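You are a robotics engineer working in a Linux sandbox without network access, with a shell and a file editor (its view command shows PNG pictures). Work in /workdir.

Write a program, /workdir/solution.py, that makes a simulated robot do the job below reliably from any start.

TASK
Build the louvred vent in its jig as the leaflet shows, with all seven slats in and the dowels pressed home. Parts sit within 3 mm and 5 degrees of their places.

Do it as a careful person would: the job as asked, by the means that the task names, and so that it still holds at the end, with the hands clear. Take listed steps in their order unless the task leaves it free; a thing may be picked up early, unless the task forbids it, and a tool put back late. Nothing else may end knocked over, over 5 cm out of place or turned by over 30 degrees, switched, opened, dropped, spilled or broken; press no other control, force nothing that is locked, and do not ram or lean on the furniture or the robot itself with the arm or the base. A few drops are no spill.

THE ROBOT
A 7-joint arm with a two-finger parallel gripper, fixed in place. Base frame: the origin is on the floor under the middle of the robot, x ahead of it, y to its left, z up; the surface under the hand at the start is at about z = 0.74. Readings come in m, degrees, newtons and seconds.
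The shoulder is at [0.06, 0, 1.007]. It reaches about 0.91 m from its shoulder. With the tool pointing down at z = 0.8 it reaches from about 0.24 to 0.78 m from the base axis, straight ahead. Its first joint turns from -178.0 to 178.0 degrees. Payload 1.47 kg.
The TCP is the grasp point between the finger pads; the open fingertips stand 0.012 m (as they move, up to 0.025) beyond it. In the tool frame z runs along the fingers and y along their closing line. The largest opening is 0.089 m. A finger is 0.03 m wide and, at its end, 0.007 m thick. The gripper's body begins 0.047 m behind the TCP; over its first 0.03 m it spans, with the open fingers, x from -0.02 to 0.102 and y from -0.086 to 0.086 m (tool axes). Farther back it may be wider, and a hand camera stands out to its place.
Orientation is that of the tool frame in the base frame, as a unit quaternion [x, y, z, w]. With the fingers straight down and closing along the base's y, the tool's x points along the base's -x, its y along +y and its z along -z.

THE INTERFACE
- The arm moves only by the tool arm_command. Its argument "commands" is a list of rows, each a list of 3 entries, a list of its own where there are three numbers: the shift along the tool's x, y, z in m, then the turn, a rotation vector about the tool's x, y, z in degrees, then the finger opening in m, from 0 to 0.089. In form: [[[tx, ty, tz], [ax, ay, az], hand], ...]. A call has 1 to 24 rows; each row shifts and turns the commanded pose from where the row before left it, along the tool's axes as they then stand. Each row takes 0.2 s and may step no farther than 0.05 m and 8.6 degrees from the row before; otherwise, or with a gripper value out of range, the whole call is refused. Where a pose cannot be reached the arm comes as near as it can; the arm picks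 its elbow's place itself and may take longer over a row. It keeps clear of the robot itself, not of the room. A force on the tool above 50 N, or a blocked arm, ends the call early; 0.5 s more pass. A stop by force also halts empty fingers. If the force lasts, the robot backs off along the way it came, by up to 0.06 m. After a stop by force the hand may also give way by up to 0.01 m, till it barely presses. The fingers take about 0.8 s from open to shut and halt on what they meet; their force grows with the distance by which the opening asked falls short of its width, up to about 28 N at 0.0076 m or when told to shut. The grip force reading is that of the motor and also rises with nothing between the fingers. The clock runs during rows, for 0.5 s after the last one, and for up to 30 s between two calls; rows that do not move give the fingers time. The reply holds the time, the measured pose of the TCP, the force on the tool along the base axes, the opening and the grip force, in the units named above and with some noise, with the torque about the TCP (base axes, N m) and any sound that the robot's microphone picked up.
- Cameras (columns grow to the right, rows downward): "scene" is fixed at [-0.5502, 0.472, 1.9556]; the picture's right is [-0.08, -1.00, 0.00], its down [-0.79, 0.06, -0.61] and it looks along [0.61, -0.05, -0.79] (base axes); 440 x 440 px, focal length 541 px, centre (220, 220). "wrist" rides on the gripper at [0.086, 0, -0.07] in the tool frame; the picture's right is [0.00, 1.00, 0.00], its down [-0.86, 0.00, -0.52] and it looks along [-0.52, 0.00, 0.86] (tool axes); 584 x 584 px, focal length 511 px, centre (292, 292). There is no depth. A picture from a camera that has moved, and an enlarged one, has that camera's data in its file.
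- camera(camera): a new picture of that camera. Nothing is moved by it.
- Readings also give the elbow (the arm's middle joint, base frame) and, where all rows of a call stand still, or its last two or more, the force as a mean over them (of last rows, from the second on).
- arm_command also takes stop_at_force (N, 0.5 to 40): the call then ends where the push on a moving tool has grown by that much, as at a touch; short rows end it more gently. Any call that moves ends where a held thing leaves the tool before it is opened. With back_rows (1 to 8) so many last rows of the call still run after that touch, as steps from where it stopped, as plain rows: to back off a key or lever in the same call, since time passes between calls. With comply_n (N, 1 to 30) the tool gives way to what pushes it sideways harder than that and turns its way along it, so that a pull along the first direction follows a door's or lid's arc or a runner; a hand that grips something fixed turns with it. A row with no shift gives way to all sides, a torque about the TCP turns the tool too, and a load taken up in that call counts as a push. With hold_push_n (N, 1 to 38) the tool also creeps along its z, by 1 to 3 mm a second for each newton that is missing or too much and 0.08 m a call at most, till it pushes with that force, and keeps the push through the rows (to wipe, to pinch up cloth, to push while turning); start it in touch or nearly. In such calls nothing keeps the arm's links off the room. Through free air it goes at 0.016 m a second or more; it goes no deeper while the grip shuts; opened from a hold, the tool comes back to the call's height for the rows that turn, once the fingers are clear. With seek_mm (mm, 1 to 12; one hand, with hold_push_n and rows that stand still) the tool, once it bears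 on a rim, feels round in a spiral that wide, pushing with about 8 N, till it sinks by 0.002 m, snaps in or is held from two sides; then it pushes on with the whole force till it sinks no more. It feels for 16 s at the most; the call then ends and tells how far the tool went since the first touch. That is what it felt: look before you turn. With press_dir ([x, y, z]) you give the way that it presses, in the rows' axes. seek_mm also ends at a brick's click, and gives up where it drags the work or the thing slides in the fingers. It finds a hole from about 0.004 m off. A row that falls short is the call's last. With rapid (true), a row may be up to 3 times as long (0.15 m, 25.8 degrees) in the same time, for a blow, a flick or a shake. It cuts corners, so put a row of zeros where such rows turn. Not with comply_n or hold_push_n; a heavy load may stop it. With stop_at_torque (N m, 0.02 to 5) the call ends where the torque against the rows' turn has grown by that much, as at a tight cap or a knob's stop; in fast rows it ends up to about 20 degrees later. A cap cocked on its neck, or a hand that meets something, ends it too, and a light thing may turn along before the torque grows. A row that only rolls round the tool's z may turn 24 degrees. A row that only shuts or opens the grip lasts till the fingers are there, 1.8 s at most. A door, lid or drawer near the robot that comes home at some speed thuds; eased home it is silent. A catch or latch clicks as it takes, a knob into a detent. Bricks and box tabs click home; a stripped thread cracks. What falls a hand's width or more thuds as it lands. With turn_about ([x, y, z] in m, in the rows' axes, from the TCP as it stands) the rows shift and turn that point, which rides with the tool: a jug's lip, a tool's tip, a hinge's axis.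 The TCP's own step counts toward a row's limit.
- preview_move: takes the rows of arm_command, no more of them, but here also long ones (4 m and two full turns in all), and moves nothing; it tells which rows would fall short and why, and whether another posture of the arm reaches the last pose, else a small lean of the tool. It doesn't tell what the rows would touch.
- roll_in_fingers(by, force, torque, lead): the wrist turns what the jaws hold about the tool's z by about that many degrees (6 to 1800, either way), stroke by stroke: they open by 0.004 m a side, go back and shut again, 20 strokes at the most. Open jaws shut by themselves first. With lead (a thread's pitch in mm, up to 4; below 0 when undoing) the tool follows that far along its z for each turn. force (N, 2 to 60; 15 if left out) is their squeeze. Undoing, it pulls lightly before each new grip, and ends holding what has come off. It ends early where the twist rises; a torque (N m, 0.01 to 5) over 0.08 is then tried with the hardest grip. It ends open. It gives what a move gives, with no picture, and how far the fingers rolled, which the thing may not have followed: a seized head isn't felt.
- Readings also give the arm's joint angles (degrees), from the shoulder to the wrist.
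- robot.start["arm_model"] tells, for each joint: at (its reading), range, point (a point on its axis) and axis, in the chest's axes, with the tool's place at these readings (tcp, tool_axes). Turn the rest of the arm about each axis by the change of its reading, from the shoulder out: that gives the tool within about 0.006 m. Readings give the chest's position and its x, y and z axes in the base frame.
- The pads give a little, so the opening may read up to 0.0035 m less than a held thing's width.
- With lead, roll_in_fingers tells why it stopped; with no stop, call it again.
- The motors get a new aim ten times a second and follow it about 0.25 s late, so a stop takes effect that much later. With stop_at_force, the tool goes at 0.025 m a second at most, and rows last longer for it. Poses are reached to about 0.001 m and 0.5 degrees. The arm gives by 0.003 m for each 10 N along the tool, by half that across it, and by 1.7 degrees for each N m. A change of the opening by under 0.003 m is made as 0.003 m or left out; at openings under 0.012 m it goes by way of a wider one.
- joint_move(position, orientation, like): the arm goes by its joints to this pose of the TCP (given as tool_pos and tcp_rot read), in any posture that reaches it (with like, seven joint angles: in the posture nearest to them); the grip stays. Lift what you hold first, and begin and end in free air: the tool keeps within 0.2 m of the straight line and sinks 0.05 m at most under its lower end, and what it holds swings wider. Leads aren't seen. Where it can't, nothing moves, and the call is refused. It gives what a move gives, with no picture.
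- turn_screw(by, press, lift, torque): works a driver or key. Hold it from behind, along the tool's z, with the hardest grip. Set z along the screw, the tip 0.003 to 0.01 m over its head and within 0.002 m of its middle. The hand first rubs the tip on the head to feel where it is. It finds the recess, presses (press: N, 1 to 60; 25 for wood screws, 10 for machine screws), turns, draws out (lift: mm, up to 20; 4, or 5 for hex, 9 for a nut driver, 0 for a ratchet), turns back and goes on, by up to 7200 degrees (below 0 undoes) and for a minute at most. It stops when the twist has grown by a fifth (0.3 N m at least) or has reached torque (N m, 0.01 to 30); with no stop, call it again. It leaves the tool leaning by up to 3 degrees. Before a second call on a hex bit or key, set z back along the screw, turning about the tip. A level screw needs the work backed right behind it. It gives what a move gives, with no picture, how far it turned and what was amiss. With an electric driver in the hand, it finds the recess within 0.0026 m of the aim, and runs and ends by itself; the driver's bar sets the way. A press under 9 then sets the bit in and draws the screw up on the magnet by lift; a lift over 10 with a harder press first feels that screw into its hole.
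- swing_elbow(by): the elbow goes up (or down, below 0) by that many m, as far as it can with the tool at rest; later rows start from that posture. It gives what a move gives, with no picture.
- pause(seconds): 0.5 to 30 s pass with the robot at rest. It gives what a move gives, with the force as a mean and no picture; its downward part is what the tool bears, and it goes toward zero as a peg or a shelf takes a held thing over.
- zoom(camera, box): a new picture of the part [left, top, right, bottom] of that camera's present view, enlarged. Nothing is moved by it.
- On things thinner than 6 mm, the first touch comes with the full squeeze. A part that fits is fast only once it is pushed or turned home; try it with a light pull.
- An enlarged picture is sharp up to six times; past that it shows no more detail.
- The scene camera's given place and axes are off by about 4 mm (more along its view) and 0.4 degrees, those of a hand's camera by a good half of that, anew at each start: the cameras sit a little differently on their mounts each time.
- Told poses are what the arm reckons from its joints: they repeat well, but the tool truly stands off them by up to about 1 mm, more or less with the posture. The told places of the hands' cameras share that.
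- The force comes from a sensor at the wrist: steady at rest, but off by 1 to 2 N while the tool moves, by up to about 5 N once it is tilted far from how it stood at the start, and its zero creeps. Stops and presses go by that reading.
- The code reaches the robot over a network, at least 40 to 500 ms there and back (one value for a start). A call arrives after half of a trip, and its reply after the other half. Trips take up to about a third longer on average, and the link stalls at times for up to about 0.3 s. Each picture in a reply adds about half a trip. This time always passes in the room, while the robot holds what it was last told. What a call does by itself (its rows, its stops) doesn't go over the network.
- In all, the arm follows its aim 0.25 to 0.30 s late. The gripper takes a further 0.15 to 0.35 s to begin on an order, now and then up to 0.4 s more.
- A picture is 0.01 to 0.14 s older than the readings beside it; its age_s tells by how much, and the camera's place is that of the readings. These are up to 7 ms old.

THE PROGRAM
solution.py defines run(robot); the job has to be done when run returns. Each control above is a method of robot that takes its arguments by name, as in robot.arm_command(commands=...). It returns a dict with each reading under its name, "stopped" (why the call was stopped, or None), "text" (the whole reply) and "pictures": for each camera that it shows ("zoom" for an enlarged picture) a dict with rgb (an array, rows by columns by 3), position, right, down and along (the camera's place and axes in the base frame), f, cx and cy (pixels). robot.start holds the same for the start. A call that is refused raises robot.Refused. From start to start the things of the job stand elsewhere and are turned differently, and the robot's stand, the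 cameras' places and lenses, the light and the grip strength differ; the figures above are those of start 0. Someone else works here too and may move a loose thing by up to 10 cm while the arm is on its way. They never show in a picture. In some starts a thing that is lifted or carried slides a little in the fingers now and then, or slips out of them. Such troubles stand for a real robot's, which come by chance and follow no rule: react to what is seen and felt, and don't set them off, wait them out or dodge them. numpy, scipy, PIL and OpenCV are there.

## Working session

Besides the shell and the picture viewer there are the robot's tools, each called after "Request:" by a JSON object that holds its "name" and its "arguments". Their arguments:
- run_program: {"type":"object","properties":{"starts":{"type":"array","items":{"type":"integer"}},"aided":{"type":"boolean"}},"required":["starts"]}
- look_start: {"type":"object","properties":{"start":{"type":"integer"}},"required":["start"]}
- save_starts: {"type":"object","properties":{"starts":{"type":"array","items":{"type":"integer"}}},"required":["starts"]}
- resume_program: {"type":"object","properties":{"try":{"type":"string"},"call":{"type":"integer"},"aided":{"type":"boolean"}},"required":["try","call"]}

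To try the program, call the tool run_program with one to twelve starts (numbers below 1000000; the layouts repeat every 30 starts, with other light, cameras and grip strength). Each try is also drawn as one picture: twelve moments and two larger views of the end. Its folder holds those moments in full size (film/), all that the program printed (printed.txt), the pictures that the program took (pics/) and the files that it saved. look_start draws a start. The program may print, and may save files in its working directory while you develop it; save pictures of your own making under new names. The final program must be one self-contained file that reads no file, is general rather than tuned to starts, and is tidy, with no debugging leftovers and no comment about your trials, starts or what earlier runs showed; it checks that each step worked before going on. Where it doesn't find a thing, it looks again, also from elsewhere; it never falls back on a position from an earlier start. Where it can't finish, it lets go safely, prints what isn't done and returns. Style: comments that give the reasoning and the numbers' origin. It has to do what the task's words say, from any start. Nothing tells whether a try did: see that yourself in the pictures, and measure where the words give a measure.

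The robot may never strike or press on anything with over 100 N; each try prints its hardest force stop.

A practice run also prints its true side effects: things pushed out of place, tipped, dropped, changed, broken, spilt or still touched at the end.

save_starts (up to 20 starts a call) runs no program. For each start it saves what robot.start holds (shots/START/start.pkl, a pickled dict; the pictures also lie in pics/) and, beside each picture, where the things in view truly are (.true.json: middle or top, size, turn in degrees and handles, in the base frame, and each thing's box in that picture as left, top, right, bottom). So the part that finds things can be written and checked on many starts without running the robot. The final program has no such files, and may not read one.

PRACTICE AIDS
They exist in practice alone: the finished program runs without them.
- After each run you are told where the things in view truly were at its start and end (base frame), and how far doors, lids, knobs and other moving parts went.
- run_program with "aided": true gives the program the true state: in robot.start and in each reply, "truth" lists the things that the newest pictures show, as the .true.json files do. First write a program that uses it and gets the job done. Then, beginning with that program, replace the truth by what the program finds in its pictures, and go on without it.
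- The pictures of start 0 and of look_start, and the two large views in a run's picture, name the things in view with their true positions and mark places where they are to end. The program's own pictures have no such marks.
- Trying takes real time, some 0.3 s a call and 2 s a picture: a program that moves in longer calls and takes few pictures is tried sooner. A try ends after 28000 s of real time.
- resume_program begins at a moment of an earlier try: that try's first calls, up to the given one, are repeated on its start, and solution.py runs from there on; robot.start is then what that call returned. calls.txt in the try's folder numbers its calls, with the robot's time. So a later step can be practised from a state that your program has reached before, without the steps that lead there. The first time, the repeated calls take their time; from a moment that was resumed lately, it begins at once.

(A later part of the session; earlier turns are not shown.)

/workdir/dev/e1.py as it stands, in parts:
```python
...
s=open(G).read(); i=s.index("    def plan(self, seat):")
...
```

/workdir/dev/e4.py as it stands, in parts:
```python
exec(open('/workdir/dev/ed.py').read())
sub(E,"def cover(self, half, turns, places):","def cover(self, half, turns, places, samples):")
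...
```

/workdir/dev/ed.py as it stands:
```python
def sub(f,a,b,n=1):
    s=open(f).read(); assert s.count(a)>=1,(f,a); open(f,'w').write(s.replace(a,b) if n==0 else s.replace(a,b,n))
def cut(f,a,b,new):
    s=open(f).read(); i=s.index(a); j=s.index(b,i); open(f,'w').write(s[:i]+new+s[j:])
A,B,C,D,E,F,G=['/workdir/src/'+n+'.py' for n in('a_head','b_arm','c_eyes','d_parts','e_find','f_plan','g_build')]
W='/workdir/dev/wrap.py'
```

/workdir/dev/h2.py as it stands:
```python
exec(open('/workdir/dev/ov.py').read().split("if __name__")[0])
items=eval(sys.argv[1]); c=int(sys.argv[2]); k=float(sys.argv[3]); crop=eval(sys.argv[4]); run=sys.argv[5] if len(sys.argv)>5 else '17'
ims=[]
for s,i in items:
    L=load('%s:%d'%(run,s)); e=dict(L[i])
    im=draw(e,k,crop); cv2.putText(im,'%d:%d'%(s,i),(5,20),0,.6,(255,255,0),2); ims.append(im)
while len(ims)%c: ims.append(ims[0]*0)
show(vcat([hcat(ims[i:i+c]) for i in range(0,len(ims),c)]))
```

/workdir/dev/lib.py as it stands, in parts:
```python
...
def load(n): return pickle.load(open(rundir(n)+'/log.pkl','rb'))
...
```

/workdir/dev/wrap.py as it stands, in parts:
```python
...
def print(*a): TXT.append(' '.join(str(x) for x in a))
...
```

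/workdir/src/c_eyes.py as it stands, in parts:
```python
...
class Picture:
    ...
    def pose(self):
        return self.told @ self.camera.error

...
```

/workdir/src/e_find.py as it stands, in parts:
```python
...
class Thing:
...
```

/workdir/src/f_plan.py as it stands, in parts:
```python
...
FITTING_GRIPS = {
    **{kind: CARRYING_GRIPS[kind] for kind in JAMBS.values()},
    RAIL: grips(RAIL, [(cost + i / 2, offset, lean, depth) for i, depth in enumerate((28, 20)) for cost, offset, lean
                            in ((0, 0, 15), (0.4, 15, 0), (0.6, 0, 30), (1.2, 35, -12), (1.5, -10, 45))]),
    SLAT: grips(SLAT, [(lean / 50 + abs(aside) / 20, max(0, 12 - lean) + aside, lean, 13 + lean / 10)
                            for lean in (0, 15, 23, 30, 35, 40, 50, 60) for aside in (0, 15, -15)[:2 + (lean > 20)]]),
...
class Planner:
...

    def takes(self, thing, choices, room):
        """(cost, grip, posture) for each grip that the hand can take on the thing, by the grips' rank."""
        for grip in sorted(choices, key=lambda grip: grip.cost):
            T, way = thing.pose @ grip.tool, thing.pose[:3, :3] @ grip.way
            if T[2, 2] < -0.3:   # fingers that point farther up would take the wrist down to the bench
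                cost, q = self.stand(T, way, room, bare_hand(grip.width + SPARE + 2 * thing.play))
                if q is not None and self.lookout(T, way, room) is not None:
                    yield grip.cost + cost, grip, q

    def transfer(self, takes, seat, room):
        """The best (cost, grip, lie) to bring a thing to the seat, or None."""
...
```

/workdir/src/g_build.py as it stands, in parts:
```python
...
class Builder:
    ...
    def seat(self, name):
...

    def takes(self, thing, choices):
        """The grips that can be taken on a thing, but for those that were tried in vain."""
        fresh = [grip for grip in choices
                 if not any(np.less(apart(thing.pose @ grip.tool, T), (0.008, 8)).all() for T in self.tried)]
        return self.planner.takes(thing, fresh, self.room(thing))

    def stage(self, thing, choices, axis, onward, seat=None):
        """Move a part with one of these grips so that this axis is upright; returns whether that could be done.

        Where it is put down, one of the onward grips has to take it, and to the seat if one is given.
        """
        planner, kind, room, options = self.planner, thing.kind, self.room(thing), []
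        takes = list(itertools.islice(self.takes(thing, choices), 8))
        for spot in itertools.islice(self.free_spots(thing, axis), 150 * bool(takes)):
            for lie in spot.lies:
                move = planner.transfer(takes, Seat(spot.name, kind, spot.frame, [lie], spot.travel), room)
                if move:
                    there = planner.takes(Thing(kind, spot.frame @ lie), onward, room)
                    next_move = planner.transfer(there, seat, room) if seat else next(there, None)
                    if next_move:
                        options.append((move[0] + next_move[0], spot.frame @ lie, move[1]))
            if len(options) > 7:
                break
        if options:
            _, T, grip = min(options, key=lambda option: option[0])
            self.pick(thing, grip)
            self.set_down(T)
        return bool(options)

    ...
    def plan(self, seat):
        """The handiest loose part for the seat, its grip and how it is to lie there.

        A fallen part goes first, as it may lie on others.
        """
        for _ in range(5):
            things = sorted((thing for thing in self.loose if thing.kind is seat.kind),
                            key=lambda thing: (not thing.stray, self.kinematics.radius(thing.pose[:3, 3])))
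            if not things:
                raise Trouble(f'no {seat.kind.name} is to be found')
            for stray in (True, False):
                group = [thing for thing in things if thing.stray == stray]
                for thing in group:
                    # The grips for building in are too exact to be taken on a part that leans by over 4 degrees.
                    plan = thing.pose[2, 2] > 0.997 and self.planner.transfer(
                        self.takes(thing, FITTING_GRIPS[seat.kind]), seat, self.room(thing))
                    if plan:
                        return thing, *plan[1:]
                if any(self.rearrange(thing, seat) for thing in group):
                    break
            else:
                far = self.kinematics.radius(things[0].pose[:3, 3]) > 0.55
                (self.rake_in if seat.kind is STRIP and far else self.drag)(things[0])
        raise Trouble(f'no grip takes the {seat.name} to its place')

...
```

View /workdir/runs/036_start91/film.png

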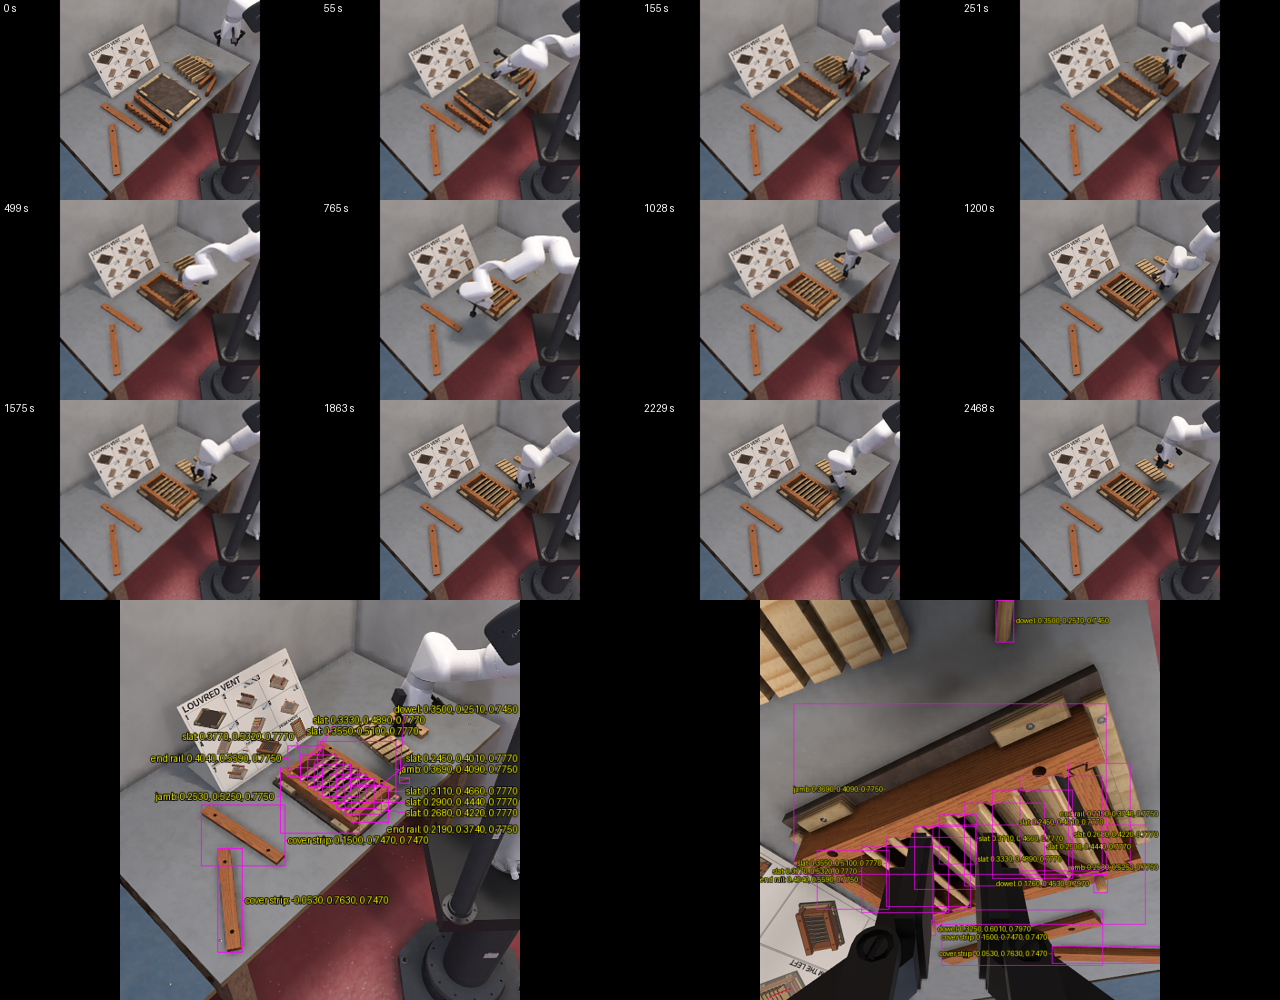

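```bash
cd /workdir && cat > /tmp/e2.py <<'E'
exec(open('/workdir/dev/ed.py').read())
sub(G,"    def takes(self, thing, choices):","    def takes(self, thing, choices, room):")
sub(G,"        return self.planner.takes(thing, fresh, self.room(thing))","        return self.planner.takes(thing, fresh, room)")
sub(G,"self.takes(thing, choices), 8))","self.takes(thing, choices, room), 8))")
sub(G,"there = planner.takes(Thing(kind, spot.frame @ lie), onward, room)","there = self.takes(Thing(kind, spot.frame @ lie), onward, room)")
sub(G,"""                for thing in group:
                    # The grips for building in are too exact to be taken on a part that leans by over 4 degrees.
                    plan = thing.pose[2, 2] > 0.997 and self.planner.transfer(
                        self.takes(thing, FITTING_GRIPS[seat.kind]), seat, self.room(thing))
""","""                for thing in group:
                    room = self.room(thing)
                    # The grips for building in are too exact to be taken on a part that leans by over 4 degrees.
                    plan = thing.pose[2, 2] > 0.997 and self.planner.transfer(
                        self.takes(thing, FITTING_GRIPS[seat.kind], room), seat, room)
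""")
E
python /tmp/e2.py; grep -n "takes(" src/*.py; for s in 90 94 96; do echo == $s; awk '/^STEP/{buf=""} {buf=buf"\n"$0} /slid too far/{print buf}' runs/036_start$s/log.txt | grep -v "see_part\|see_frame\|^$" | cut -c1-150; done | head -190
```

```text
src/f_plan.py:205:    def takes(self, thing, choices, room):
src/g_build.py:588:    def takes(self, thing, choices, room):
src/g_build.py:592:        return self.planner.takes(thing, fresh, room)
src/g_build.py:600:        takes = list(itertools.islice(self.takes(thing, choices, room), 8))
src/g_build.py:605:                    there = self.takes(Thing(kind, spot.frame @ lie), onward, room)
src/g_build.py:693:                        self.takes(thing, FITTING_GRIPS[seat.kind], room), seat, room)
== 90
STEP 5 slat 2 call 132 t 315.0 real 333
    at [517.5 175.6 874.7 134.6] q [  -1   26   11  102   24   76 -135] off [ 0.04  0.04 -0.31]
    call 136 t 326.2 F [0.4, 0.7, 0.9] M [-0.15, -0.01, 0.12] w 0.0172 
    call 138 t 330.1 F [0.0, 0.7, 0.6] M [-0.15, -0.06, 0.09] w 0.0068 
  picked slat grip [ -4.6    0.    37.32 171.67   0.    54.13] cost 0.7 w 0.0068
    at [227.7 282.1 854.4 -71.6] q [  46  -14   43  161  -64   51 -159] off [-0.26 -0.6  -0.33]
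    hold pic 33 True [ 0.9   0.04 -1.33  0.26]
    call 142 t 340.6 F [0.4, 1.5, -0.4] M [-0.15, -0.04, -0.24] w 0.0068 
    call 143 t 346.2 F [-5.0, 1.6, 7.1] M [-0.16, -0.27, -0.25] w 0.0073 
    call 144 t 347.2 F [-4.8, 1.8, 6.6] M [-0.15, -0.27, -0.25] w 0.0073 
    close see_hold pic 34 None
    close see_hold pic 34 None
    hold pic 34 False [-0. -0. -0.  0.]
  entered False aim (0, 0, 0) drift [-1.22  0.45  0.32  0.07]
    call 146 t 349.1 F [-1.0, 5.2, 0.5] M [-0.05, -0.11, -0.13] w 0.0073 
    call 147 t 350.9 F [0.3, 1.7, -0.8] M [-0.16, -0.08, -0.26] w 0.0073 
  backed out True
    hold pic 35 True [ 0.65  0.19  0.13 -0.12]
    call 150 t 355.5 F [0.1, 1.7, -0.6] M [-0.17, -0.07, -0.26] w 0.0073 
    call 151 t 361.1 F [-1.2, 2.0, 3.0] M [-0.19, -0.26, -0.29] w 0.0073 
    call 152 t 362.4 F [-0.8, 2.2, 2.7] M [-0.19, -0.26, -0.29] w 0.0073 
    call 153 t 365.0 F [-3.9, 3.3, 5.1] M [-0.17, -0.33, -0.3] w 0.0073 
    hold pic 36 True [ 2.52 -0.11  2.81 -0.7 ]
    seat error 33.1 1.3 0.9
  entered False aim (0, 0, 2) drift [-1.    0.58 -0.2   0.05]
    call 155 t 366.6 F [0.2, 3.7, 1.5] M [-0.13, -0.23, -0.23] w 0.0073 
    call 156 t 369.2 F [0.3, 1.5, -0.7] M [-0.15, -0.08, -0.25] w 0.0073 
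  backed out True
Trouble: the slat 2 has slid too far in the fingers.
STEP 10 slat 7 call 299 t 690.8 real 741
    at [627.  284.5 875.7 134.9] q [  19   46    1   65   20   80 -121] off [-0.07 -0.35  0.27]
    call 303 t 702.6 F [0.1, 0.2, 1.0] M [-0.06, -0.02, 0.05] w 0.0167 
    call 305 t 706.5 F [0.4, 0.1, 0.4] M [-0.03, 0.03, 0.06] w 0.0073 
  picked slat grip [ -2.59   0.    38.28 176.39   0.    35.89] cost 0.46 w 0.0073
    at [346.1 379.9 855.8 -61.7] q [  57    3    5  143  -95   35 -159] off [ 0.55 -0.48  0.16]
    hold pic 67 True [ 1.14  0.06 -0.84  0.11]
    call 309 t 717.4 F [0.5, 1.5, -0.4] M [-0.16, -0.02, -0.19] w 0.0068 
    call 310 t 723.0 F [-1.9, -0.1, 5.5] M [-0.24, -0.2, -0.25] w 0.0073 
    call 311 t 724.1 F [-1.8, 0.0, 5.3] M [-0.23, -0.23, -0.23] w 0.0073 
    hold pic 68 True [ 0.42  0.49  0.67 -0.04]
    seat error 50.0 1.3 0.5
  entered False aim (0, 0, 0) drift [-0.77  0.54 -0.    0.07]
    call 313 t 725.6 F [0.0, 2.2, 1.3] M [-0.13, -0.13, -0.16] w 0.0073 
    call 314 t 727.5 F [0.2, 1.5, -0.4] M [-0.17, -0.05, -0.21] w 0.0073 
  backed out True
    call 316 t 729.9 F [0.4, 1.4, -0.5] M [-0.15, -0.04, -0.19] w 0.0073 
    call 317 t 730.9 F [0.4, 1.4, -0.3] M [-0.15, -0.02, -0.18] w 0.0073 
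    hold pic 69 True [-0.61 -0.03  1.74 -0.41]
    call 320 t 734.7 F [0.3, 1.4, -0.4] M [-0.17, -0.03, -0.18] w 0.0073 
    call 321 t 740.3 F [-2.2, 0.5, 6.0] M [-0.22, -0.27, -0.21] w 0.0073 
    call 322 t 741.3 F [-2.0, 1.1, 5.8] M [-0.25, -0.26, -0.23] w 0.0073 
    hold pic 70 True [-0.46  0.02  2.68 -0.51]
    seat error 52.0 2.2 0.8
  entered False aim (0, 0, 2) drift [-0.59  0.3  -0.43  0.06]
    call 324 t 742.9 F [0.0, 2.6, 1.9] M [-0.08, -0.16, -0.17] w 0.0073 
    call 325 t 744.7 F [0.3, 1.3, -0.5] M [-0.15, -0.04, -0.18] w 0.0073 
  backed out True
Trouble: the slat 7 has slid too far in the fingers.
== 94
STEP 9 slat 6 call 245 t 526.8 real 539
    at [592.4 250.1 877.1 142.6] q [  15   38    4   78   17   78 -130] off [ 0.45 -0.43 -0.16]
    call 249 t 536.8 F [-0.3, -0.4, 1.0] M [0.04, -0.1, -0.04] w 0.0168 
    call 251 t 540.3 F [0.0, -0.1, 0.4] M [0.0, -0.04, -0.02] w 0.0068 
  picked slat grip [ -2.59   0.    38.28 176.39   0.    35.89] cost 0.46 w 0.0068
    at [325.7 358.3 857.  -61.5] q [  48   -2   16  148  -95   35 -158] off [ 0.21 -0.3  -0.36]
    hold pic 59 True [ 2.12 -0.34 -0.05 -0.06]
    call 255 t 549.7 F [0.0, -0.4, 0.3] M [0.04, 0.04, 0.03] w 0.0068 
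    call 256 t 555.2 F [-1.9, -1.4, 5.8] M [-0.08, -0.21, -0.05] w 0.0072 
    hold pic 60 True [ 0.18  0.43  0.69 -0.22]
    seat error 50.3 0.6 0.7
  entered False aim (0, 0, 0) drift [0.82 0.4  0.06 0.09]
    call 258 t 556.3 F [-0.1, 0.4, 1.6] M [0.03, 0.0, 0.02] w 0.0072 
    call 259 t 558.0 F [0.2, -0.1, 0.5] M [0.01, 0.08, 0.0] w 0.0072 
  backed out True
    hold pic 61 True [-0.13 -0.21  0.3  -0.21]
    call 262 t 561.2 F [0.2, -0.1, 0.5] M [0.0, 0.08, 0.0] w 0.0072 
    call 263 t 562.0 F [0.0, -0.1, 0.5] M [0.0, 0.06, -0.01] w 0.0072 
    call 264 t 562.8 F [0.1, -0.3, 0.5] M [0.02, 0.07, 0.02] w 0.0072 
    call 265 t 568.3 F [-1.7, -0.5, 5.7] M [-0.07, -0.21, -0.13] w 0.0072 
    call 266 t 569.2 F [-1.5, -0.4, 5.4] M [-0.06, -0.24, -0.11] w 0.0072 
    hold pic 62 True [-0.34  0.13  1.7  -0.44]
    seat error 50.7 0.7 1.1
  entered False aim (0, 0, 2) drift [0.9  0.51 0.28 0.09]
    call 268 t 570.2 F [1.4, 1.7, 2.5] M [0.12, -0.07, -0.04] w 0.0072 
    call 269 t 571.9 F [0.3, 0.1, 0.5] M [-0.02, 0.08, -0.03] w 0.0072 
  backed out True
    hold pic 63 True [-0.12 -0.28  0.2  -0.19]
    call 273 t 576.0 F [0.0, 0.0, 0.4] M [-0.01, 0.04, -0.02] w 0.0072 
    call 274 t 581.5 F [-3.0, -2.0, 7.6] M [-0.22, -0.27, -0.09] w 0.0072 
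    hold pic 64 True [-0.02  0.06  0.37 -0.23]
    seat error 50.6 2.5 0.7
  entered False aim (1.5, 0, 0) drift [0.67 0.46 0.3  0.1 ]
    call 276 t 582.6 F [0.7, 1.1, 2.8] M [-0.06, -0.16, 0.06] w 0.0072 
    call 277 t 584.2 F [0.3, -0.2, 0.3] M [0.02, 0.08, 0.01] w 0.0072 
  backed out True
    hold pic 65 True [-0.01 -0.21 -0.17 -0.13]
    call 280 t 587.6 F [0.1, 0.1, 0.4] M [-0.01, 0.06, -0.02] w 0.0072 
    call 281 t 593.1 F [-2.0, -1.1, 5.0] M [-0.14, -0.26, -0.11] w 0.0072 
    hold pic 66 True [-0.34  0.29  1.44 -0.38]
    seat error 50.0 0.6 1.0
  entered False aim (-1.5, 0, 0) drift [0.71 0.25 0.2  0.1 ]
    call 283 t 594.1 F [0.5, -0.4, 2.2] M [-0.01, -0.07, 0.02] w 0.0072 
    call 284 t 595.8 F [0.4, -0.3, 0.2] M [0.03, 0.08, 0.02] w 0.0072 
  backed out True
Trouble: the slat 6 has slid too far in the fingers.
== 96
STEP 6 slat 3 call 158 t 374.6 real 376
    at [505.9 251.3 876.5 128.2] q [  11   19   11  109   21   61 -119] off [-0.3  -0.51  0.29]
    call 162 t 385.5 F [-0.4, 1.0, -0.1] M [-0.15, -0.05, 0.05] w 0.0166 
    call 164 t 389.1 F [-0.2, 0.7, 0.0] M [-0.12, -0.04, 0.05] w 0.0067 
  picked slat grip [ -2.59   0.    38.28 176.39   0.    35.89] cost 0.46 w 0.0067
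    at [224.7 327.6 856.1 -61.9] q [  45  -15   37  160  -76   38 -158] off [-0.1   0.39 -0.14]
    hold pic 37 True [ 0.02  0.26 -0.55  0.18]
    call 168 t 399.1 F [-0.3, 0.5, -1.1] M [-0.03, -0.14, -0.12] w 0.0067 
    call 169 t 404.7 F [-0.4, 1.8, 0.5] M [0.16, -0.09, -0.03] w 0.007 
    hold pic 38 True [ 0.18  0.09  0.12 -0.15]
    seat error 48.0 0.8 0.2
  entered False aim (0, 0, 0) drift [-0.   -0.07  0.39  0.03]
    call 171 t 406.1 F [0.4, 2.8, -0.2] M [0.13, -0.1, -0.03] w 0.007 
    call 172 t 407.8 F [0.1, 0.6, -1.2] M [-0.03, -0.12, -0.12] w 0.007 
  backed out True
    hold pic 39 True [-0.01  0.04 -0.1  -0.09]
    call 175 t 411.5 F [0.2, 0.3, -1.3] M [0.0, -0.12, -0.08] w 0.007 
    call 176 t 417.0 F [-2.4, -0.2, 3.8] M [-0.08, -0.38, -0.15] w 0.007 
    call 177 t 418.0 F [-2.1, -0.1, 3.7] M [-0.07, -0.38, -0.12] w 0.007 
    hold pic 40 True [-0.02  0.25  1.54 -0.44]
    seat error 50.3 0.9 0.9
  entered False aim (0, 0, 2) drift [ 0.2   0.15  0.52 -0.  ]
    call 179 t 419.3 F [0.7, 1.1, -0.5] M [0.09, -0.14, -0.14] w 0.007 
    call 180 t 421.1 F [0.0, 0.5, -1.2] M [-0.03, -0.13, -0.12] w 0.007 
  backed out True
    hold pic 41 True [-0.15 -0.32  0.19 -0.14]
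    call 183 t 424.8 F [0.1, 0.2, -1.0] M [0.0, -0.09, -0.07] w 0.007 
    call 184 t 430.4 F [-2.0, -1.6, 5.6] M [-0.11, -0.35, -0.17] w 0.007 
    hold pic 42 True [-0.25  0.13  1.37 -0.44]
    seat error 51.5 2.4 0.9
  entered False aim (1.5, 0, 0) drift [ 0.33  0.05  0.27 -0.02]
    call 186 t 431.8 F [0.8, 2.2, 0.9] M [0.02, -0.23, -0.1] w 0.007 
    call 187 t 433.5 F [0.3, 0.2, -1.3] M [0.02, -0.12, -0.08] w 0.007 
  backed out True
    hold pic 43 True [-0.03 -0.18 -0.03 -0.13]
    call 190 t 436.9 F [-0.2, 0.2, -0.8] M [0.0, -0.1, -0.08] w 0.007 
    call 191 t 442.5 F [-1.8, 0.3, 3.8] M [-0.1, -0.36, -0.17] w 0.007 
    hold pic 44 True [-0.29  0.2   1.21 -0.28]
    seat error 50.2 0.6 0.7
  entered False aim (-1.5, 0, 0) drift [ 0.2  -0.08  0.4  -0.02]
    call 193 t 443.9 F [0.8, 0.2, 0.1] M [-0.03, -0.16, -0.14] w 0.007 
    call 194 t 445.6 F [-0.1, 0.4, -1.0] M [-0.01, -0.12, -0.1] w 0.007 
  backed out True
Trouble: the slat 3 has slid too far in the fingers.
STEP 7 slat 4 call 269 t 595.7 real 626
    at [529.2 271.9 876.5 128.1] q [  21   24    0  102   24   64 -119] off [ 0.06  0.15 -0.1 ]
    call 273 t 606.2 F [-0.1, 1.2, 0.3] M [-0.19, -0.01, 0.09] w 0.0163 
    call 275 t 609.7 F [-0.1, 1.0, 0.1] M [-0.16, -0.03, 0.07] w 0.0067 
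  picked slat grip [ -2.59   0.    38.28 176.39   0.    35.89] cost 0.46 w 0.0067
    at [246.  350.  855.8 -61.7] q [  58   -8   20  155  -82   41 -156] off [-0.2   0.06 -0.11]
    hold pic 59 True [ 1.95  0.22 -0.82  0.15]
    call 279 t 619.9 F [0.0, 0.3, -0.6] M [-0.01, -0.04, -0.07] w 0.0067 
    call 280 t 625.5 F [-2.8, -0.8, 6.3] M [-0.05, -0.23, -0.1] w 0.007 
    call 281 t 626.4 F [-2.7, -0.4, 5.9] M [-0.03, -0.26, -0.08] w 0.007 
    hold pic 60 True [ 0.36  0.65  0.94 -0.29]
    seat error 50.8 1.4 0.7
  entered False aim (0, 0, 0) drift [ 0.19 -0.14  0.33  0.03]
    call 283 t 627.8 F [0.8, 1.5, 1.0] M [-0.04, -0.1, -0.14] w 0.007 
    call 284 t 629.6 F [0.2, 0.1, -0.7] M [0.0, -0.05, -0.07] w 0.007 
  backed out True
    hold pic 61 True [-0.46 -0.25  1.19 -0.37]
    call 287 t 633.4 F [0.4, 0.6, -0.6] M [-0.05, -0.01, -0.1] w 0.007 
    call 288 t 639.0 F [-0.2, 0.2, 3.1] M [-0.03, -0.26, -0.24] w 0.007 
    call 289 t 639.9 F [-0.1, 0.4, 2.9] M [-0.04, -0.27, -0.22] w 0.007 
    hold pic 62 True [ 1.63 -0.08 -4.3  -0.36]
    seat error 44.1 1.8 0.8
  entered False aim (0, 0, 2) drift [-0.12  0.05 -0.12  0.02]
    call 291 t 641.3 F [0.3, 0.6, -0.7] M [-0.04, -0.06, -0.1] w 0.007 
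    call 292 t 643.5 F [0.5, 0.5, -1.1] M [-0.03, -0.04, -0.09] w 0.007 
  backed out True
    hold pic 63 True [-0.2   0.11  0.7  -0.17]
    call 295 t 647.1 F [0.0, 0.6, -0.5] M [-0.06, -0.03, -0.11] w 0.007 
    call 296 t 652.7 F [-0.9, 0.3, 3.5] M [0.04, -0.17, -0.15] w 0.007 
    call 297 t 653.6 F [-0.8, 0.6, 3.3] M [0.03, -0.17, -0.18] w 0.007 
    call 298 t 656.0 F [-0.1, -0.4, 1.4] M [-0.13, -0.11, -0.11] w 0.007 stopped in row 8: the force on the tool changed by as much as was aske
    call 299 t 657.4 F [-0.1, -0.3, -0.2] M [-0.16, -0.08, -0.12] w 0.007 
    hold pic 64 True [ 0.03 -0.1   0.26 -0.2 ]
    seat error 36.0 4.1 1.0
  entered False aim (1.5, 0, 0) drift [0.03 0.16 0.88 0.03]
    call 301 t 658.8 F [0.1, 0.1, -1.6] M [-0.12, -0.04, -0.09] w 0.007 
    call 302 t 661.5 F [0.2, 0.4, -1.2] M [-0.02, -0.09, -0.09] w 0.007 
  backed out True
    call 304 t 663.9 F [0.3, 0.5, -0.8] M [-0.03, -0.05, -0.1] w 0.007 
```

```bash
cd /workdir && cat > dev/st3.py <<'E'
import glob,re,collections,numpy as np,sys
rows=[]
for f in sorted(glob.glob('runs/0[23][0-9]_start*/log.txt')):
    if int(f[5:8])<int(sys.argv[1]): continue
    step=''; cur=None
    for l in open(f):
        if l.startswith('STEP'): step=' '.join(l.split()[2:4])
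        if 'slat' not in step: continue
        if 'picked slat' in l: cur=dict(f=f[5:8]+':'+f.split('start')[1].split('/')[0],step=step,tries=[],q=None,grip=l.split('grip')[1].split('cost')[0]); rows.append(cur); calls=[]; se=None
        if cur is None: continue
        m=re.match(r'\s+at \[(.*?)\] q \[(.*?)\]',l)
        if m and cur['q'] is None: cur['q']=[int(x) for x in m[2].split()]; cur['at']=[float(x) for x in m[1].split()]
        m=re.match(r'\s+call \d+ t \S+ F (\[.*?\]) M (\[.*?\])(.*)',l)
        if 'fit see_frame' in l: calls=[]; se=None
        if m: calls.append((np.array(eval(m[1])),np.array(eval(m[2]))))
        if 'seat error' in l: se=[float(x) for x in l.split()[2:]]
        m=re.match(r'\s+entered (\w+) aim (\(.*?\))',l)
        if m: cur['tries'].append((m[1]=='True',m[2],se and se[0],calls))
rows=[r for r in rows if r['tries']]
C=collections.Counter()
for r in rows:
    q=r['q']; k=('q7<-150' if q[6]<-150 else 'q7>150' if q[6]>150 else 'q7<0' if q[6]<0 else 'q7>0', 'q5<-60' if q[4]<-60 else 'q5>60' if q[4]>60 else 'mid')
    C[k,r['tries'][0][0]]+=1
    if not r['tries'][0][0]: print(r['f'],r['step'],q[4:],r['at'][3],[(int(t[0]),t[1].replace(' ',''),t[2]) for t in r['tries']])
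for k in sorted(C): print(k,C[k])
import pickle; pickle.dump(rows,open('/tmp/rows.pkl','wb'))
E
python dev/st3.py 30
```

```text
030:11 slat 2 [-86, 32, 39] 90.3 [(0, '(0,0)', 31.4), (1, '(0,0)', 30.8)]
030:11 slat 3 [-89, 30, 38] 90.0 [(0, '(0,0)', 30.7), (0, '(0,0)', 28.8), (1, '(1.5,0)', 28.3)]
030:11 slat 4 [-94, 30, 38] 90.2 [(0, '(0,0)', 33.6), (0, '(0,0)', 46.1)]
030:11 slat 4 [-93, 29, 37] 90.0 [(0, '(0,0)', 30.4), (0, '(0,0)', 29.7), (0, '(1.5,0)', 30.9), (1, '(-1.5,0)', 33.0)]
030:11 slat 4 [-93, 29, 38] 90.0 [(0, '(0,0)', 57.8), (0, '(0,0)', 58.0), (0, '(1.5,0)', 58.5), (0, '(-1.5,0)', 58.2), (0, '(0,1.4)', 55.9), (0, '(0,-1.4)', 57.6), (0, '(3,0)', 57.4), (0, '(-3,0)', 47.8)]
030:11 slat 4 [-93, 29, 37] 90.1 [(0, '(0,0)', 35.1)]
030:15 slat 2 [-85, 32, 39] 90.2 [(0, '(0,0)', 29.9), (1, '(0,0)', 33.2)]
030:15 slat 4 [-93, 29, 38] 90.1 [(0, '(0,0)', 33.5), (0, '(0,0)', 50.1), (0, '(1.5,0)', 50.0), (0, '(-1.5,0)', 50.4), (0, '(0,1.4)', 54.4)]
030:15 slat 4 [-93, 29, 37] 90.0 [(0, '(0,0)', 35.1), (0, '(0,0)', 51.5), (0, '(1.5,0)', 51.1), (0, '(-1.5,0)', 51.0), (0, '(0,1.4)', 51.9), (0, '(0,-1.4)', 51.0), (0, '(3,0)', 51.4), (0, '(-3,0)', 50.7)]
030:8 slat 1 [-82, 34, -159] -61.9 [(0, '(0,0)', 48.1), (0, '(0,0)', 40.7), (0, '(1.5,0)', 46.3), (0, '(-1.5,0)', 47.8), (0, '(0,1.4)', 41.4), (0, '(0,-1.4)', 46.5), (0, '(3,0)', 48.8), (0, '(-3,0)', 47.9)]
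030:8 slat 1 [-71, 56, -157] -71.6 [(0, '(0,0)', 44.6), (0, '(0,0)', 42.8), (0, '(1.5,0)', 43.6), (0, '(-1.5,0)', 43.8), (0, '(0,1.4)', 42.5), (0, '(0,-1.4)', 43.3), (0, '(3,0)', 38.8), (0, '(-3,0)', 50.3)]
030:8 slat 1 [-98, 20, -155] -55.9 [(0, '(0,0)', 47.3), (0, '(0,0)', 39.5), (0, '(1.5,0)', 44.8), (0, '(-1.5,0)', 46.4), (0, '(0,1.4)', 42.9), (0, '(0,-1.4)', 45.8), (0, '(3,0)', 48.3), (0, '(-3,0)', 47.3)]
030:8 slat 1 [-78, 36, -158] -61.8 [(0, '(0,0)', 36.6), (0, '(0,0)', 37.1)]
030:8 slat 1 [-62, 77, -154] -85.3 [(0, '(0,0)', 54.3), (0, '(0,0)', 50.2), (0, '(1.5,0)', 44.8), (0, '(-1.5,0)', 46.5), (0, '(0,1.4)', 45.6), (0, '(0,-1.4)', 44.4), (0, '(3,0)', 45.2), (0, '(-3,0)', 51.6)]
030:8 slat 1 [-83, 35, -158] -61.9 [(0, '(0,0)', 38.2), (0, '(0,0)', 42.1), (0, '(1.5,0)', 42.8), (0, '(-1.5,0)', 42.9), (0, '(0,1.4)', 42.0), (0, '(0,-1.4)', 47.8), (0, '(3,0)', 36.5), (0, '(-3,0)', 37.1)]
030:8 slat 1 [86, 53, 158] 165.5 [(0, '(0,0)', 44.0), (0, '(0,0)', 45.5), (0, '(1.5,0)', 44.1), (0, '(-1.5,0)', 44.2), (0, '(0,1.4)', 57.0), (0, '(0,-1.4)', 43.8), (0, '(3,0)', 43.4), (0, '(-3,0)', 55.9)]
030:8 slat 1 [75, 67, 155] 174.9 [(0, '(0,0)', 56.2), (0, '(0,0)', 56.1), (0, '(1.5,0)', 56.3), (0, '(-1.5,0)', 41.8), (0, '(0,1.4)', 56.8), (0, '(0,-1.4)', 45.2), (0, '(3,0)', 51.8)]
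030:8 slat 1 [-69, 59, -156] -71.3 [(0, '(0,0)', 42.2), (0, '(0,0)', 42.5), (0, '(1.5,0)', 56.7), (0, '(-1.5,0)', 42.7), (0, '(0,1.4)', 55.2), (0, '(0,-1.4)', 56.3), (0, '(3,0)', 56.5), (0, '(-3,0)', 51.4)]
030:8 slat 1 [-74, 53, -157] -71.5 [(0, '(0,0)', 41.9), (0, '(0,0)', 43.3), (0, '(1.5,0)', 46.7), (0, '(-1.5,0)', 43.5), (0, '(0,1.4)', 58.2), (0, '(0,-1.4)', 39.2), (0, '(3,0)', 34.1), (0, '(-3,0)', 33.0)]
032:40 slat 5 [-82, 32, -158] -106.8 [(0, '(0,0)', 30.1), (1, '(0,0)', 30.3)]
032:40 slat 6 [-87, 35, -156] -106.9 [(0, '(0,0)', 30.9), (0, '(0,0)', 29.7), (1, '(1.5,0)', 29.5)]
034:79 slat 7 [-90, 29, -161] -55.7 [(0, '(0,0)', 51.7), (0, '(0,0)', 41.8), (0, '(1.5,0)', 49.8), (0, '(-1.5,0)', 49.8), (0, '(0,1.4)', 50.2), (0, '(0,-1.4)', 49.0), (0, '(3,0)', 49.0), (0, '(-3,0)', 50.3)]
035:62 slat 4 [-67, 45, -160] -112.6 [(0, '(0,0,0)', 51.2), (0, '(0,0,2)', 50.2), (0, '(1.5,0,0)', 50.5), (0, '(-1.5,0,0)', 51.1), (0, '(0,1.4,1)', 50.0)]
035:73 slat 5 [-88, 40, -159] -61.5 [(0, '(0,0,0)', None)]
036:90 slat 2 [-64, 51, -159] -71.6 [(0, '(0,0,0)', None), (0, '(0,0,2)', 33.1)]
036:90 slat 7 [-95, 35, -159] -61.7 [(0, '(0,0,0)', 50.0), (0, '(0,0,2)', 52.0)]
036:93 slat 7 [-95, 36, -159] -62.0 [(0, '(0,0,0)', 51.0), (0, '(0,0,2)', 50.0), (1, '(1.5,0,0)', 31.3)]
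036:94 slat 6 [-95, 35, -158] -61.5 [(0, '(0,0,0)', 50.3), (0, '(0,0,2)', 50.7), (0, '(1.5,0,0)', 50.6), (0, '(-1.5,0,0)', 50.0)]
036:96 slat 3 [-76, 38, -158] -61.9 [(0, '(0,0,0)', 48.0), (0, '(0,0,2)', 50.3), (0, '(1.5,0,0)', 51.5), (0, '(-1.5,0,0)', 50.2)]
036:96 slat 4 [-82, 41, -156] -61.7 [(0, '(0,0,0)', 50.8), (0, '(0,0,2)', 44.1), (0, '(1.5,0,0)', 36.0), (0, '(-1.5,0,0)', 30.4), (0, '(0,1.4,1)', 32.9)]
(('q7<-150', 'mid'), True) 52
(('q7<-150', 'q5<-60'), False) 19
(('q7<-150', 'q5<-60'), True) 330
(('q7<0', 'mid'), True) 7
(('q7>0', 'q5<-60'), False) 9
(('q7>0', 'q5<-60'), True) 33
(('q7>150', 'q5>60'), False) 2
(('q7>150', 'q5>60'), True) 4
```

```bash
cd /workdir && python dev/h2.py '[(94,59),(94,60),(94,55),(94,56)]' 2 1.2 None 36 && grep -n "pic 5[3-9]" runs/036_start94/log.txt | cut -c1-140
```

```text
221:    fit look_into_jig pic 53 d [-0.08  0.08  0.    0.    0.   -0.01] share 0.60 n 163
222:    fit look_into_jig pic 53 d [-0.05  0.16  0.    0.    0.   -0.06] share 0.90 n 205
224:    fit see_seated pic 53 d [-0.    0.    0.37 -0.    0.04 -0.  ] share 1.00 n 70
228:    close see_part pic 54 [-0.64 -0.55  0.    0.    0.    0.26]
234:    hold pic 55 True [-0.84 -0.28  0.03 -0.06]
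235:    fit see_frame pic 55 d [-0.86  0.19 -0.07  0.    0.    0.15] share 0.97 n 247
240:    hold pic 56 True [-0.08 -0.04  0.2  -0.1 ]
245:    fit look_into_jig pic 57 d [-0.06  0.18  0.    0.    0.    0.05] share 0.60 n 162
246:    fit look_into_jig pic 57 d [ 0.01  0.23  0.    0.    0.   -0.  ] share 0.86 n 198
248:    fit see_seated pic 57 d [ 0.    0.    0.53  0.   -0.    0.  ] share 1.00 n 70
252:    close see_part pic 58 [-0.82 -0.78  0.    0.    0.    0.14]
257:    hold pic 59 True [ 2.12 -0.34 -0.05 -0.06]
258:    fit see_frame pic 59 d [-0.74  0.25 -0.24  0.    0.    0.13] share 0.97 n 186
```

View /workdir/pics/v.png

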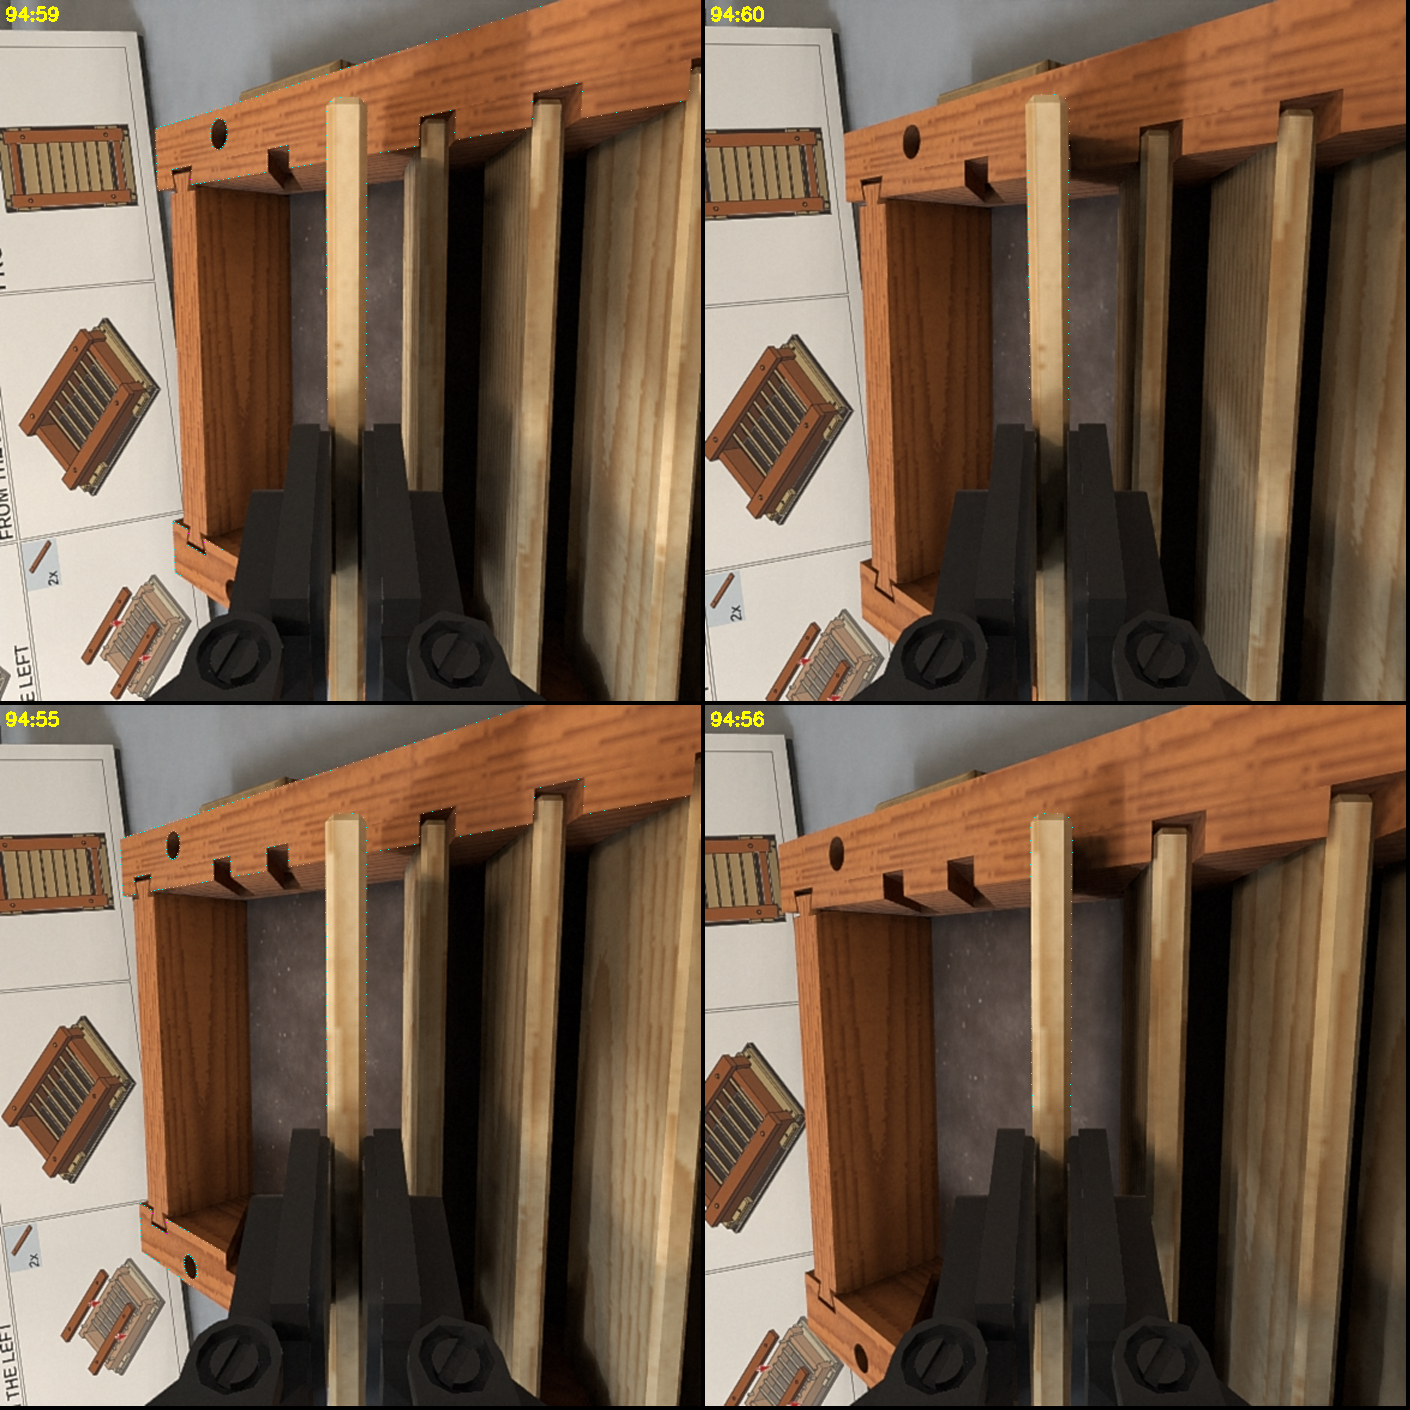

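```bash
cd /workdir && cat > dev/st4.py <<'E'
import glob,re,collections,numpy as np,sys
rows=[]
for f in sorted(glob.glob('runs/03[1-9]_start*/log.txt')):
    step=''; cur=None; sp=None
    for l in open(f):
        if l.startswith('STEP'): step=' '.join(l.split()[2:4])
        if 'slat' not in step: continue
        num=lambda s:[float(x) for x in s.split('[')[1].split(']')[0].split()]
        if 'close see_part' in l and 'None' not in l: sp=num(l)
        if 'picked slat' in l: cur=dict(f=f[5:8]+':'+f.split('start')[1].split('/')[0],step=step,ok=None,h=None,sp=sp,g=num(l),w=float(l.split()[-1]),d=None,calls=[]); rows.append(cur)
        if cur is None or cur['ok'] is not None: continue
        if 'hold pic' in l and cur['h'] is None: cur['h']=num(l); cur['pic']=int(l.split()[2])
        m=re.match(r'\s+call \d+ t \S+ F (\[.*?\]) M (\[.*?\]) w (\S+)',l)
        if m and cur['h'] is not None: cur['calls'].append((eval(m[1]),eval(m[2]),float(m[3])))
        m=re.match(r'\s+entered (\w+) aim (\(.*?\))',l)
        if m: cur['ok']=m[1]=='True'; cur['d']=num(l)
rows=[r for r in rows if r['ok'] is not None]
H=np.array([r['h'] for r in rows if r['ok']]); print(len(H)); print(np.percentile(H,[1,5,25,50,75,95,99],axis=0).round(2))
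print('big along ok:',[(r['f'],r['step'],r['h']) for r in rows if r['ok'] and r['h'][0]>0.9])
for r in rows:
    if not r['ok']: print(r['f'],r['step'],r['pic'],'h',r['h'],'sp',r['sp'][:2],r['sp'][5],'d',r['d'],r['w'])
E
python dev/st4.py
```

```text
391
[[-1.42 -0.48 -2.35 -0.29]
 [-0.8  -0.36 -1.02 -0.22]
 [-0.41 -0.12  0.15 -0.15]
 [-0.15  0.06  0.48 -0.07]
 [ 0.12  0.17  0.75 -0.  ]
 [ 0.75  0.37  1.13  0.28]
 [ 1.3   0.6   1.51  0.56]]
big along ok: [('031:2', 'slat 7', [0.96, -0.45, -0.51, 0.2]), ('032:31', 'slat 1', [1.13, 0.07, -0.34, 0.06]), ('032:31', 'slat 7', [1.03, 0.11, 1.36, -0.27]), ('033:33', 'slat 3', [1.04, -0.11, -0.01, -0.0]), ('033:38', 'slat 7', [1.04, 0.01, 1.5, 0.3]), ('034:43', 'slat 5', [1.43, 0.36, 0.11, -0.14]), ('035:64', 'slat 7', [1.0, 0.18, -0.42, 0.03]), ('035:69', 'slat 1', [1.42, 0.28, -0.25, -0.09]), ('035:73', 'slat 5', [1.31, -0.33, 0.59, 0.14]), ('035:74', 'slat 3', [1.88, -0.0, -0.21, 0.06]), ('036:92', 'slat 7', [1.3, 0.28, -1.58, 0.2]), ('036:97', 'slat 4', [1.12, -0.22, -0.23, -0.06]), ('036:98', 'slat 5', [1.08, 0.29, -0.09, 0.03]), ('036:98', 'slat 7', [0.96, 0.33, 1.01, 0.26])]
032:40 slat 5 56 h [0.76, -0.05, 0.27, -0.08] sp [1.49, 1.43] -0.55 d [0.73, -1.24, -1.35, -0.08] 0.0072
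032:40 slat 6 62 h [2.37, -0.05, -0.09, 0.0] sp [-1.35, 1.66] -0.68 d [0.82, -1.21, -1.18, -0.07] 0.0068
034:79 slat 7 53 h [1.88, 0.36, -0.18, 0.07] sp [-0.4, 0.59] -0.2 d [-0.5, 0.01, -0.38, 0.07] 0.0068
035:62 slat 4 41 h [-0.07, -0.44, -0.12, 0.12] sp [-0.65, -0.42] -0.62 d [-0.32, 0.66, -0.52, -0.02] 0.0068
035:73 slat 5 107 h [2.13, 0.25, -0.63, 0.08] sp [-0.3, -0.0] 0.06 d [-0.79, 0.71, 0.65, 0.05] 0.0069
036:90 slat 2 33 h [0.9, 0.04, -1.33, 0.26] sp [-0.34, 0.06] 0.24 d [-1.22, 0.45, 0.32, 0.07] 0.0068
036:90 slat 7 67 h [1.14, 0.06, -0.84, 0.11] sp [-0.15, 0.39] -0.08 d [-0.77, 0.54, -0.0, 0.07] 0.0073
036:93 slat 7 86 h [0.86, -0.12, 0.55, -0.14] sp [0.34, -0.11] 0.21 d [-0.35, 0.5, -0.26, 0.01] 0.0068
036:94 slat 6 59 h [2.12, -0.34, -0.05, -0.06] sp [-0.82, -0.78] 0.14 d [0.82, 0.4, 0.06, 0.09] 0.0068
036:96 slat 3 37 h [0.02, 0.26, -0.55, 0.18] sp [-1.11, -0.02] -0.17 d [-0.0, -0.07, 0.39, 0.03] 0.0067
036:96 slat 4 59 h [1.95, 0.22, -0.82, 0.15] sp [-1.01, 0.32] -0.13 d [0.19, -0.14, 0.33, 0.03] 0.0067
```

```bash
cd /workdir && cat dev/h2.py | head -30; cat > /tmp/w.py <<'E'
import pickle,numpy as np,cv2
L=pickle.load(open('/workdir/runs/036_start94/log.pkl','rb'))
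ims=[]
for n in (55,56,59,60,62,66):
    im=L[n]['data']['rgb']
    c=cv2.resize(im[60:140,255:325],None,fx=5,fy=5,interpolation=cv2.INTER_CUBIC); cv2.putText(c,str(n),(5,20),0,0.7,(255,255,0),2)
    d=cv2.resize(im[320:400,255:325],None,fx=5,fy=5,interpolation=cv2.INTER_CUBIC)
    e=cv2.resize(im[504:584,255:325],None,fx=5,fy=5,interpolation=cv2.INTER_CUBIC)
    ims.append(np.vstack([c,d,e]))
cv2.imwrite('/workdir/pics/v.png',np.hstack(ims)[...,::-1])
E
python /tmp/w.py
```

```text
exec(open('/workdir/dev/ov.py').read().split("if __name__")[0])
items=eval(sys.argv[1]); c=int(sys.argv[2]); k=float(sys.argv[3]); crop=eval(sys.argv[4]); run=sys.argv[5] if len(sys.argv)>5 else '17'
ims=[]
for s,i in items:
    L=load('%s:%d'%(run,s)); e=dict(L[i])
    im=draw(e,k,crop); cv2.putText(im,'%d:%d'%(s,i),(5,20),0,.6,(255,255,0),2); ims.append(im)
while len(ims)%c: ims.append(ims[0]*0)
show(vcat([hcat(ims[i:i+c]) for i in range(0,len(ims),c)]))
```

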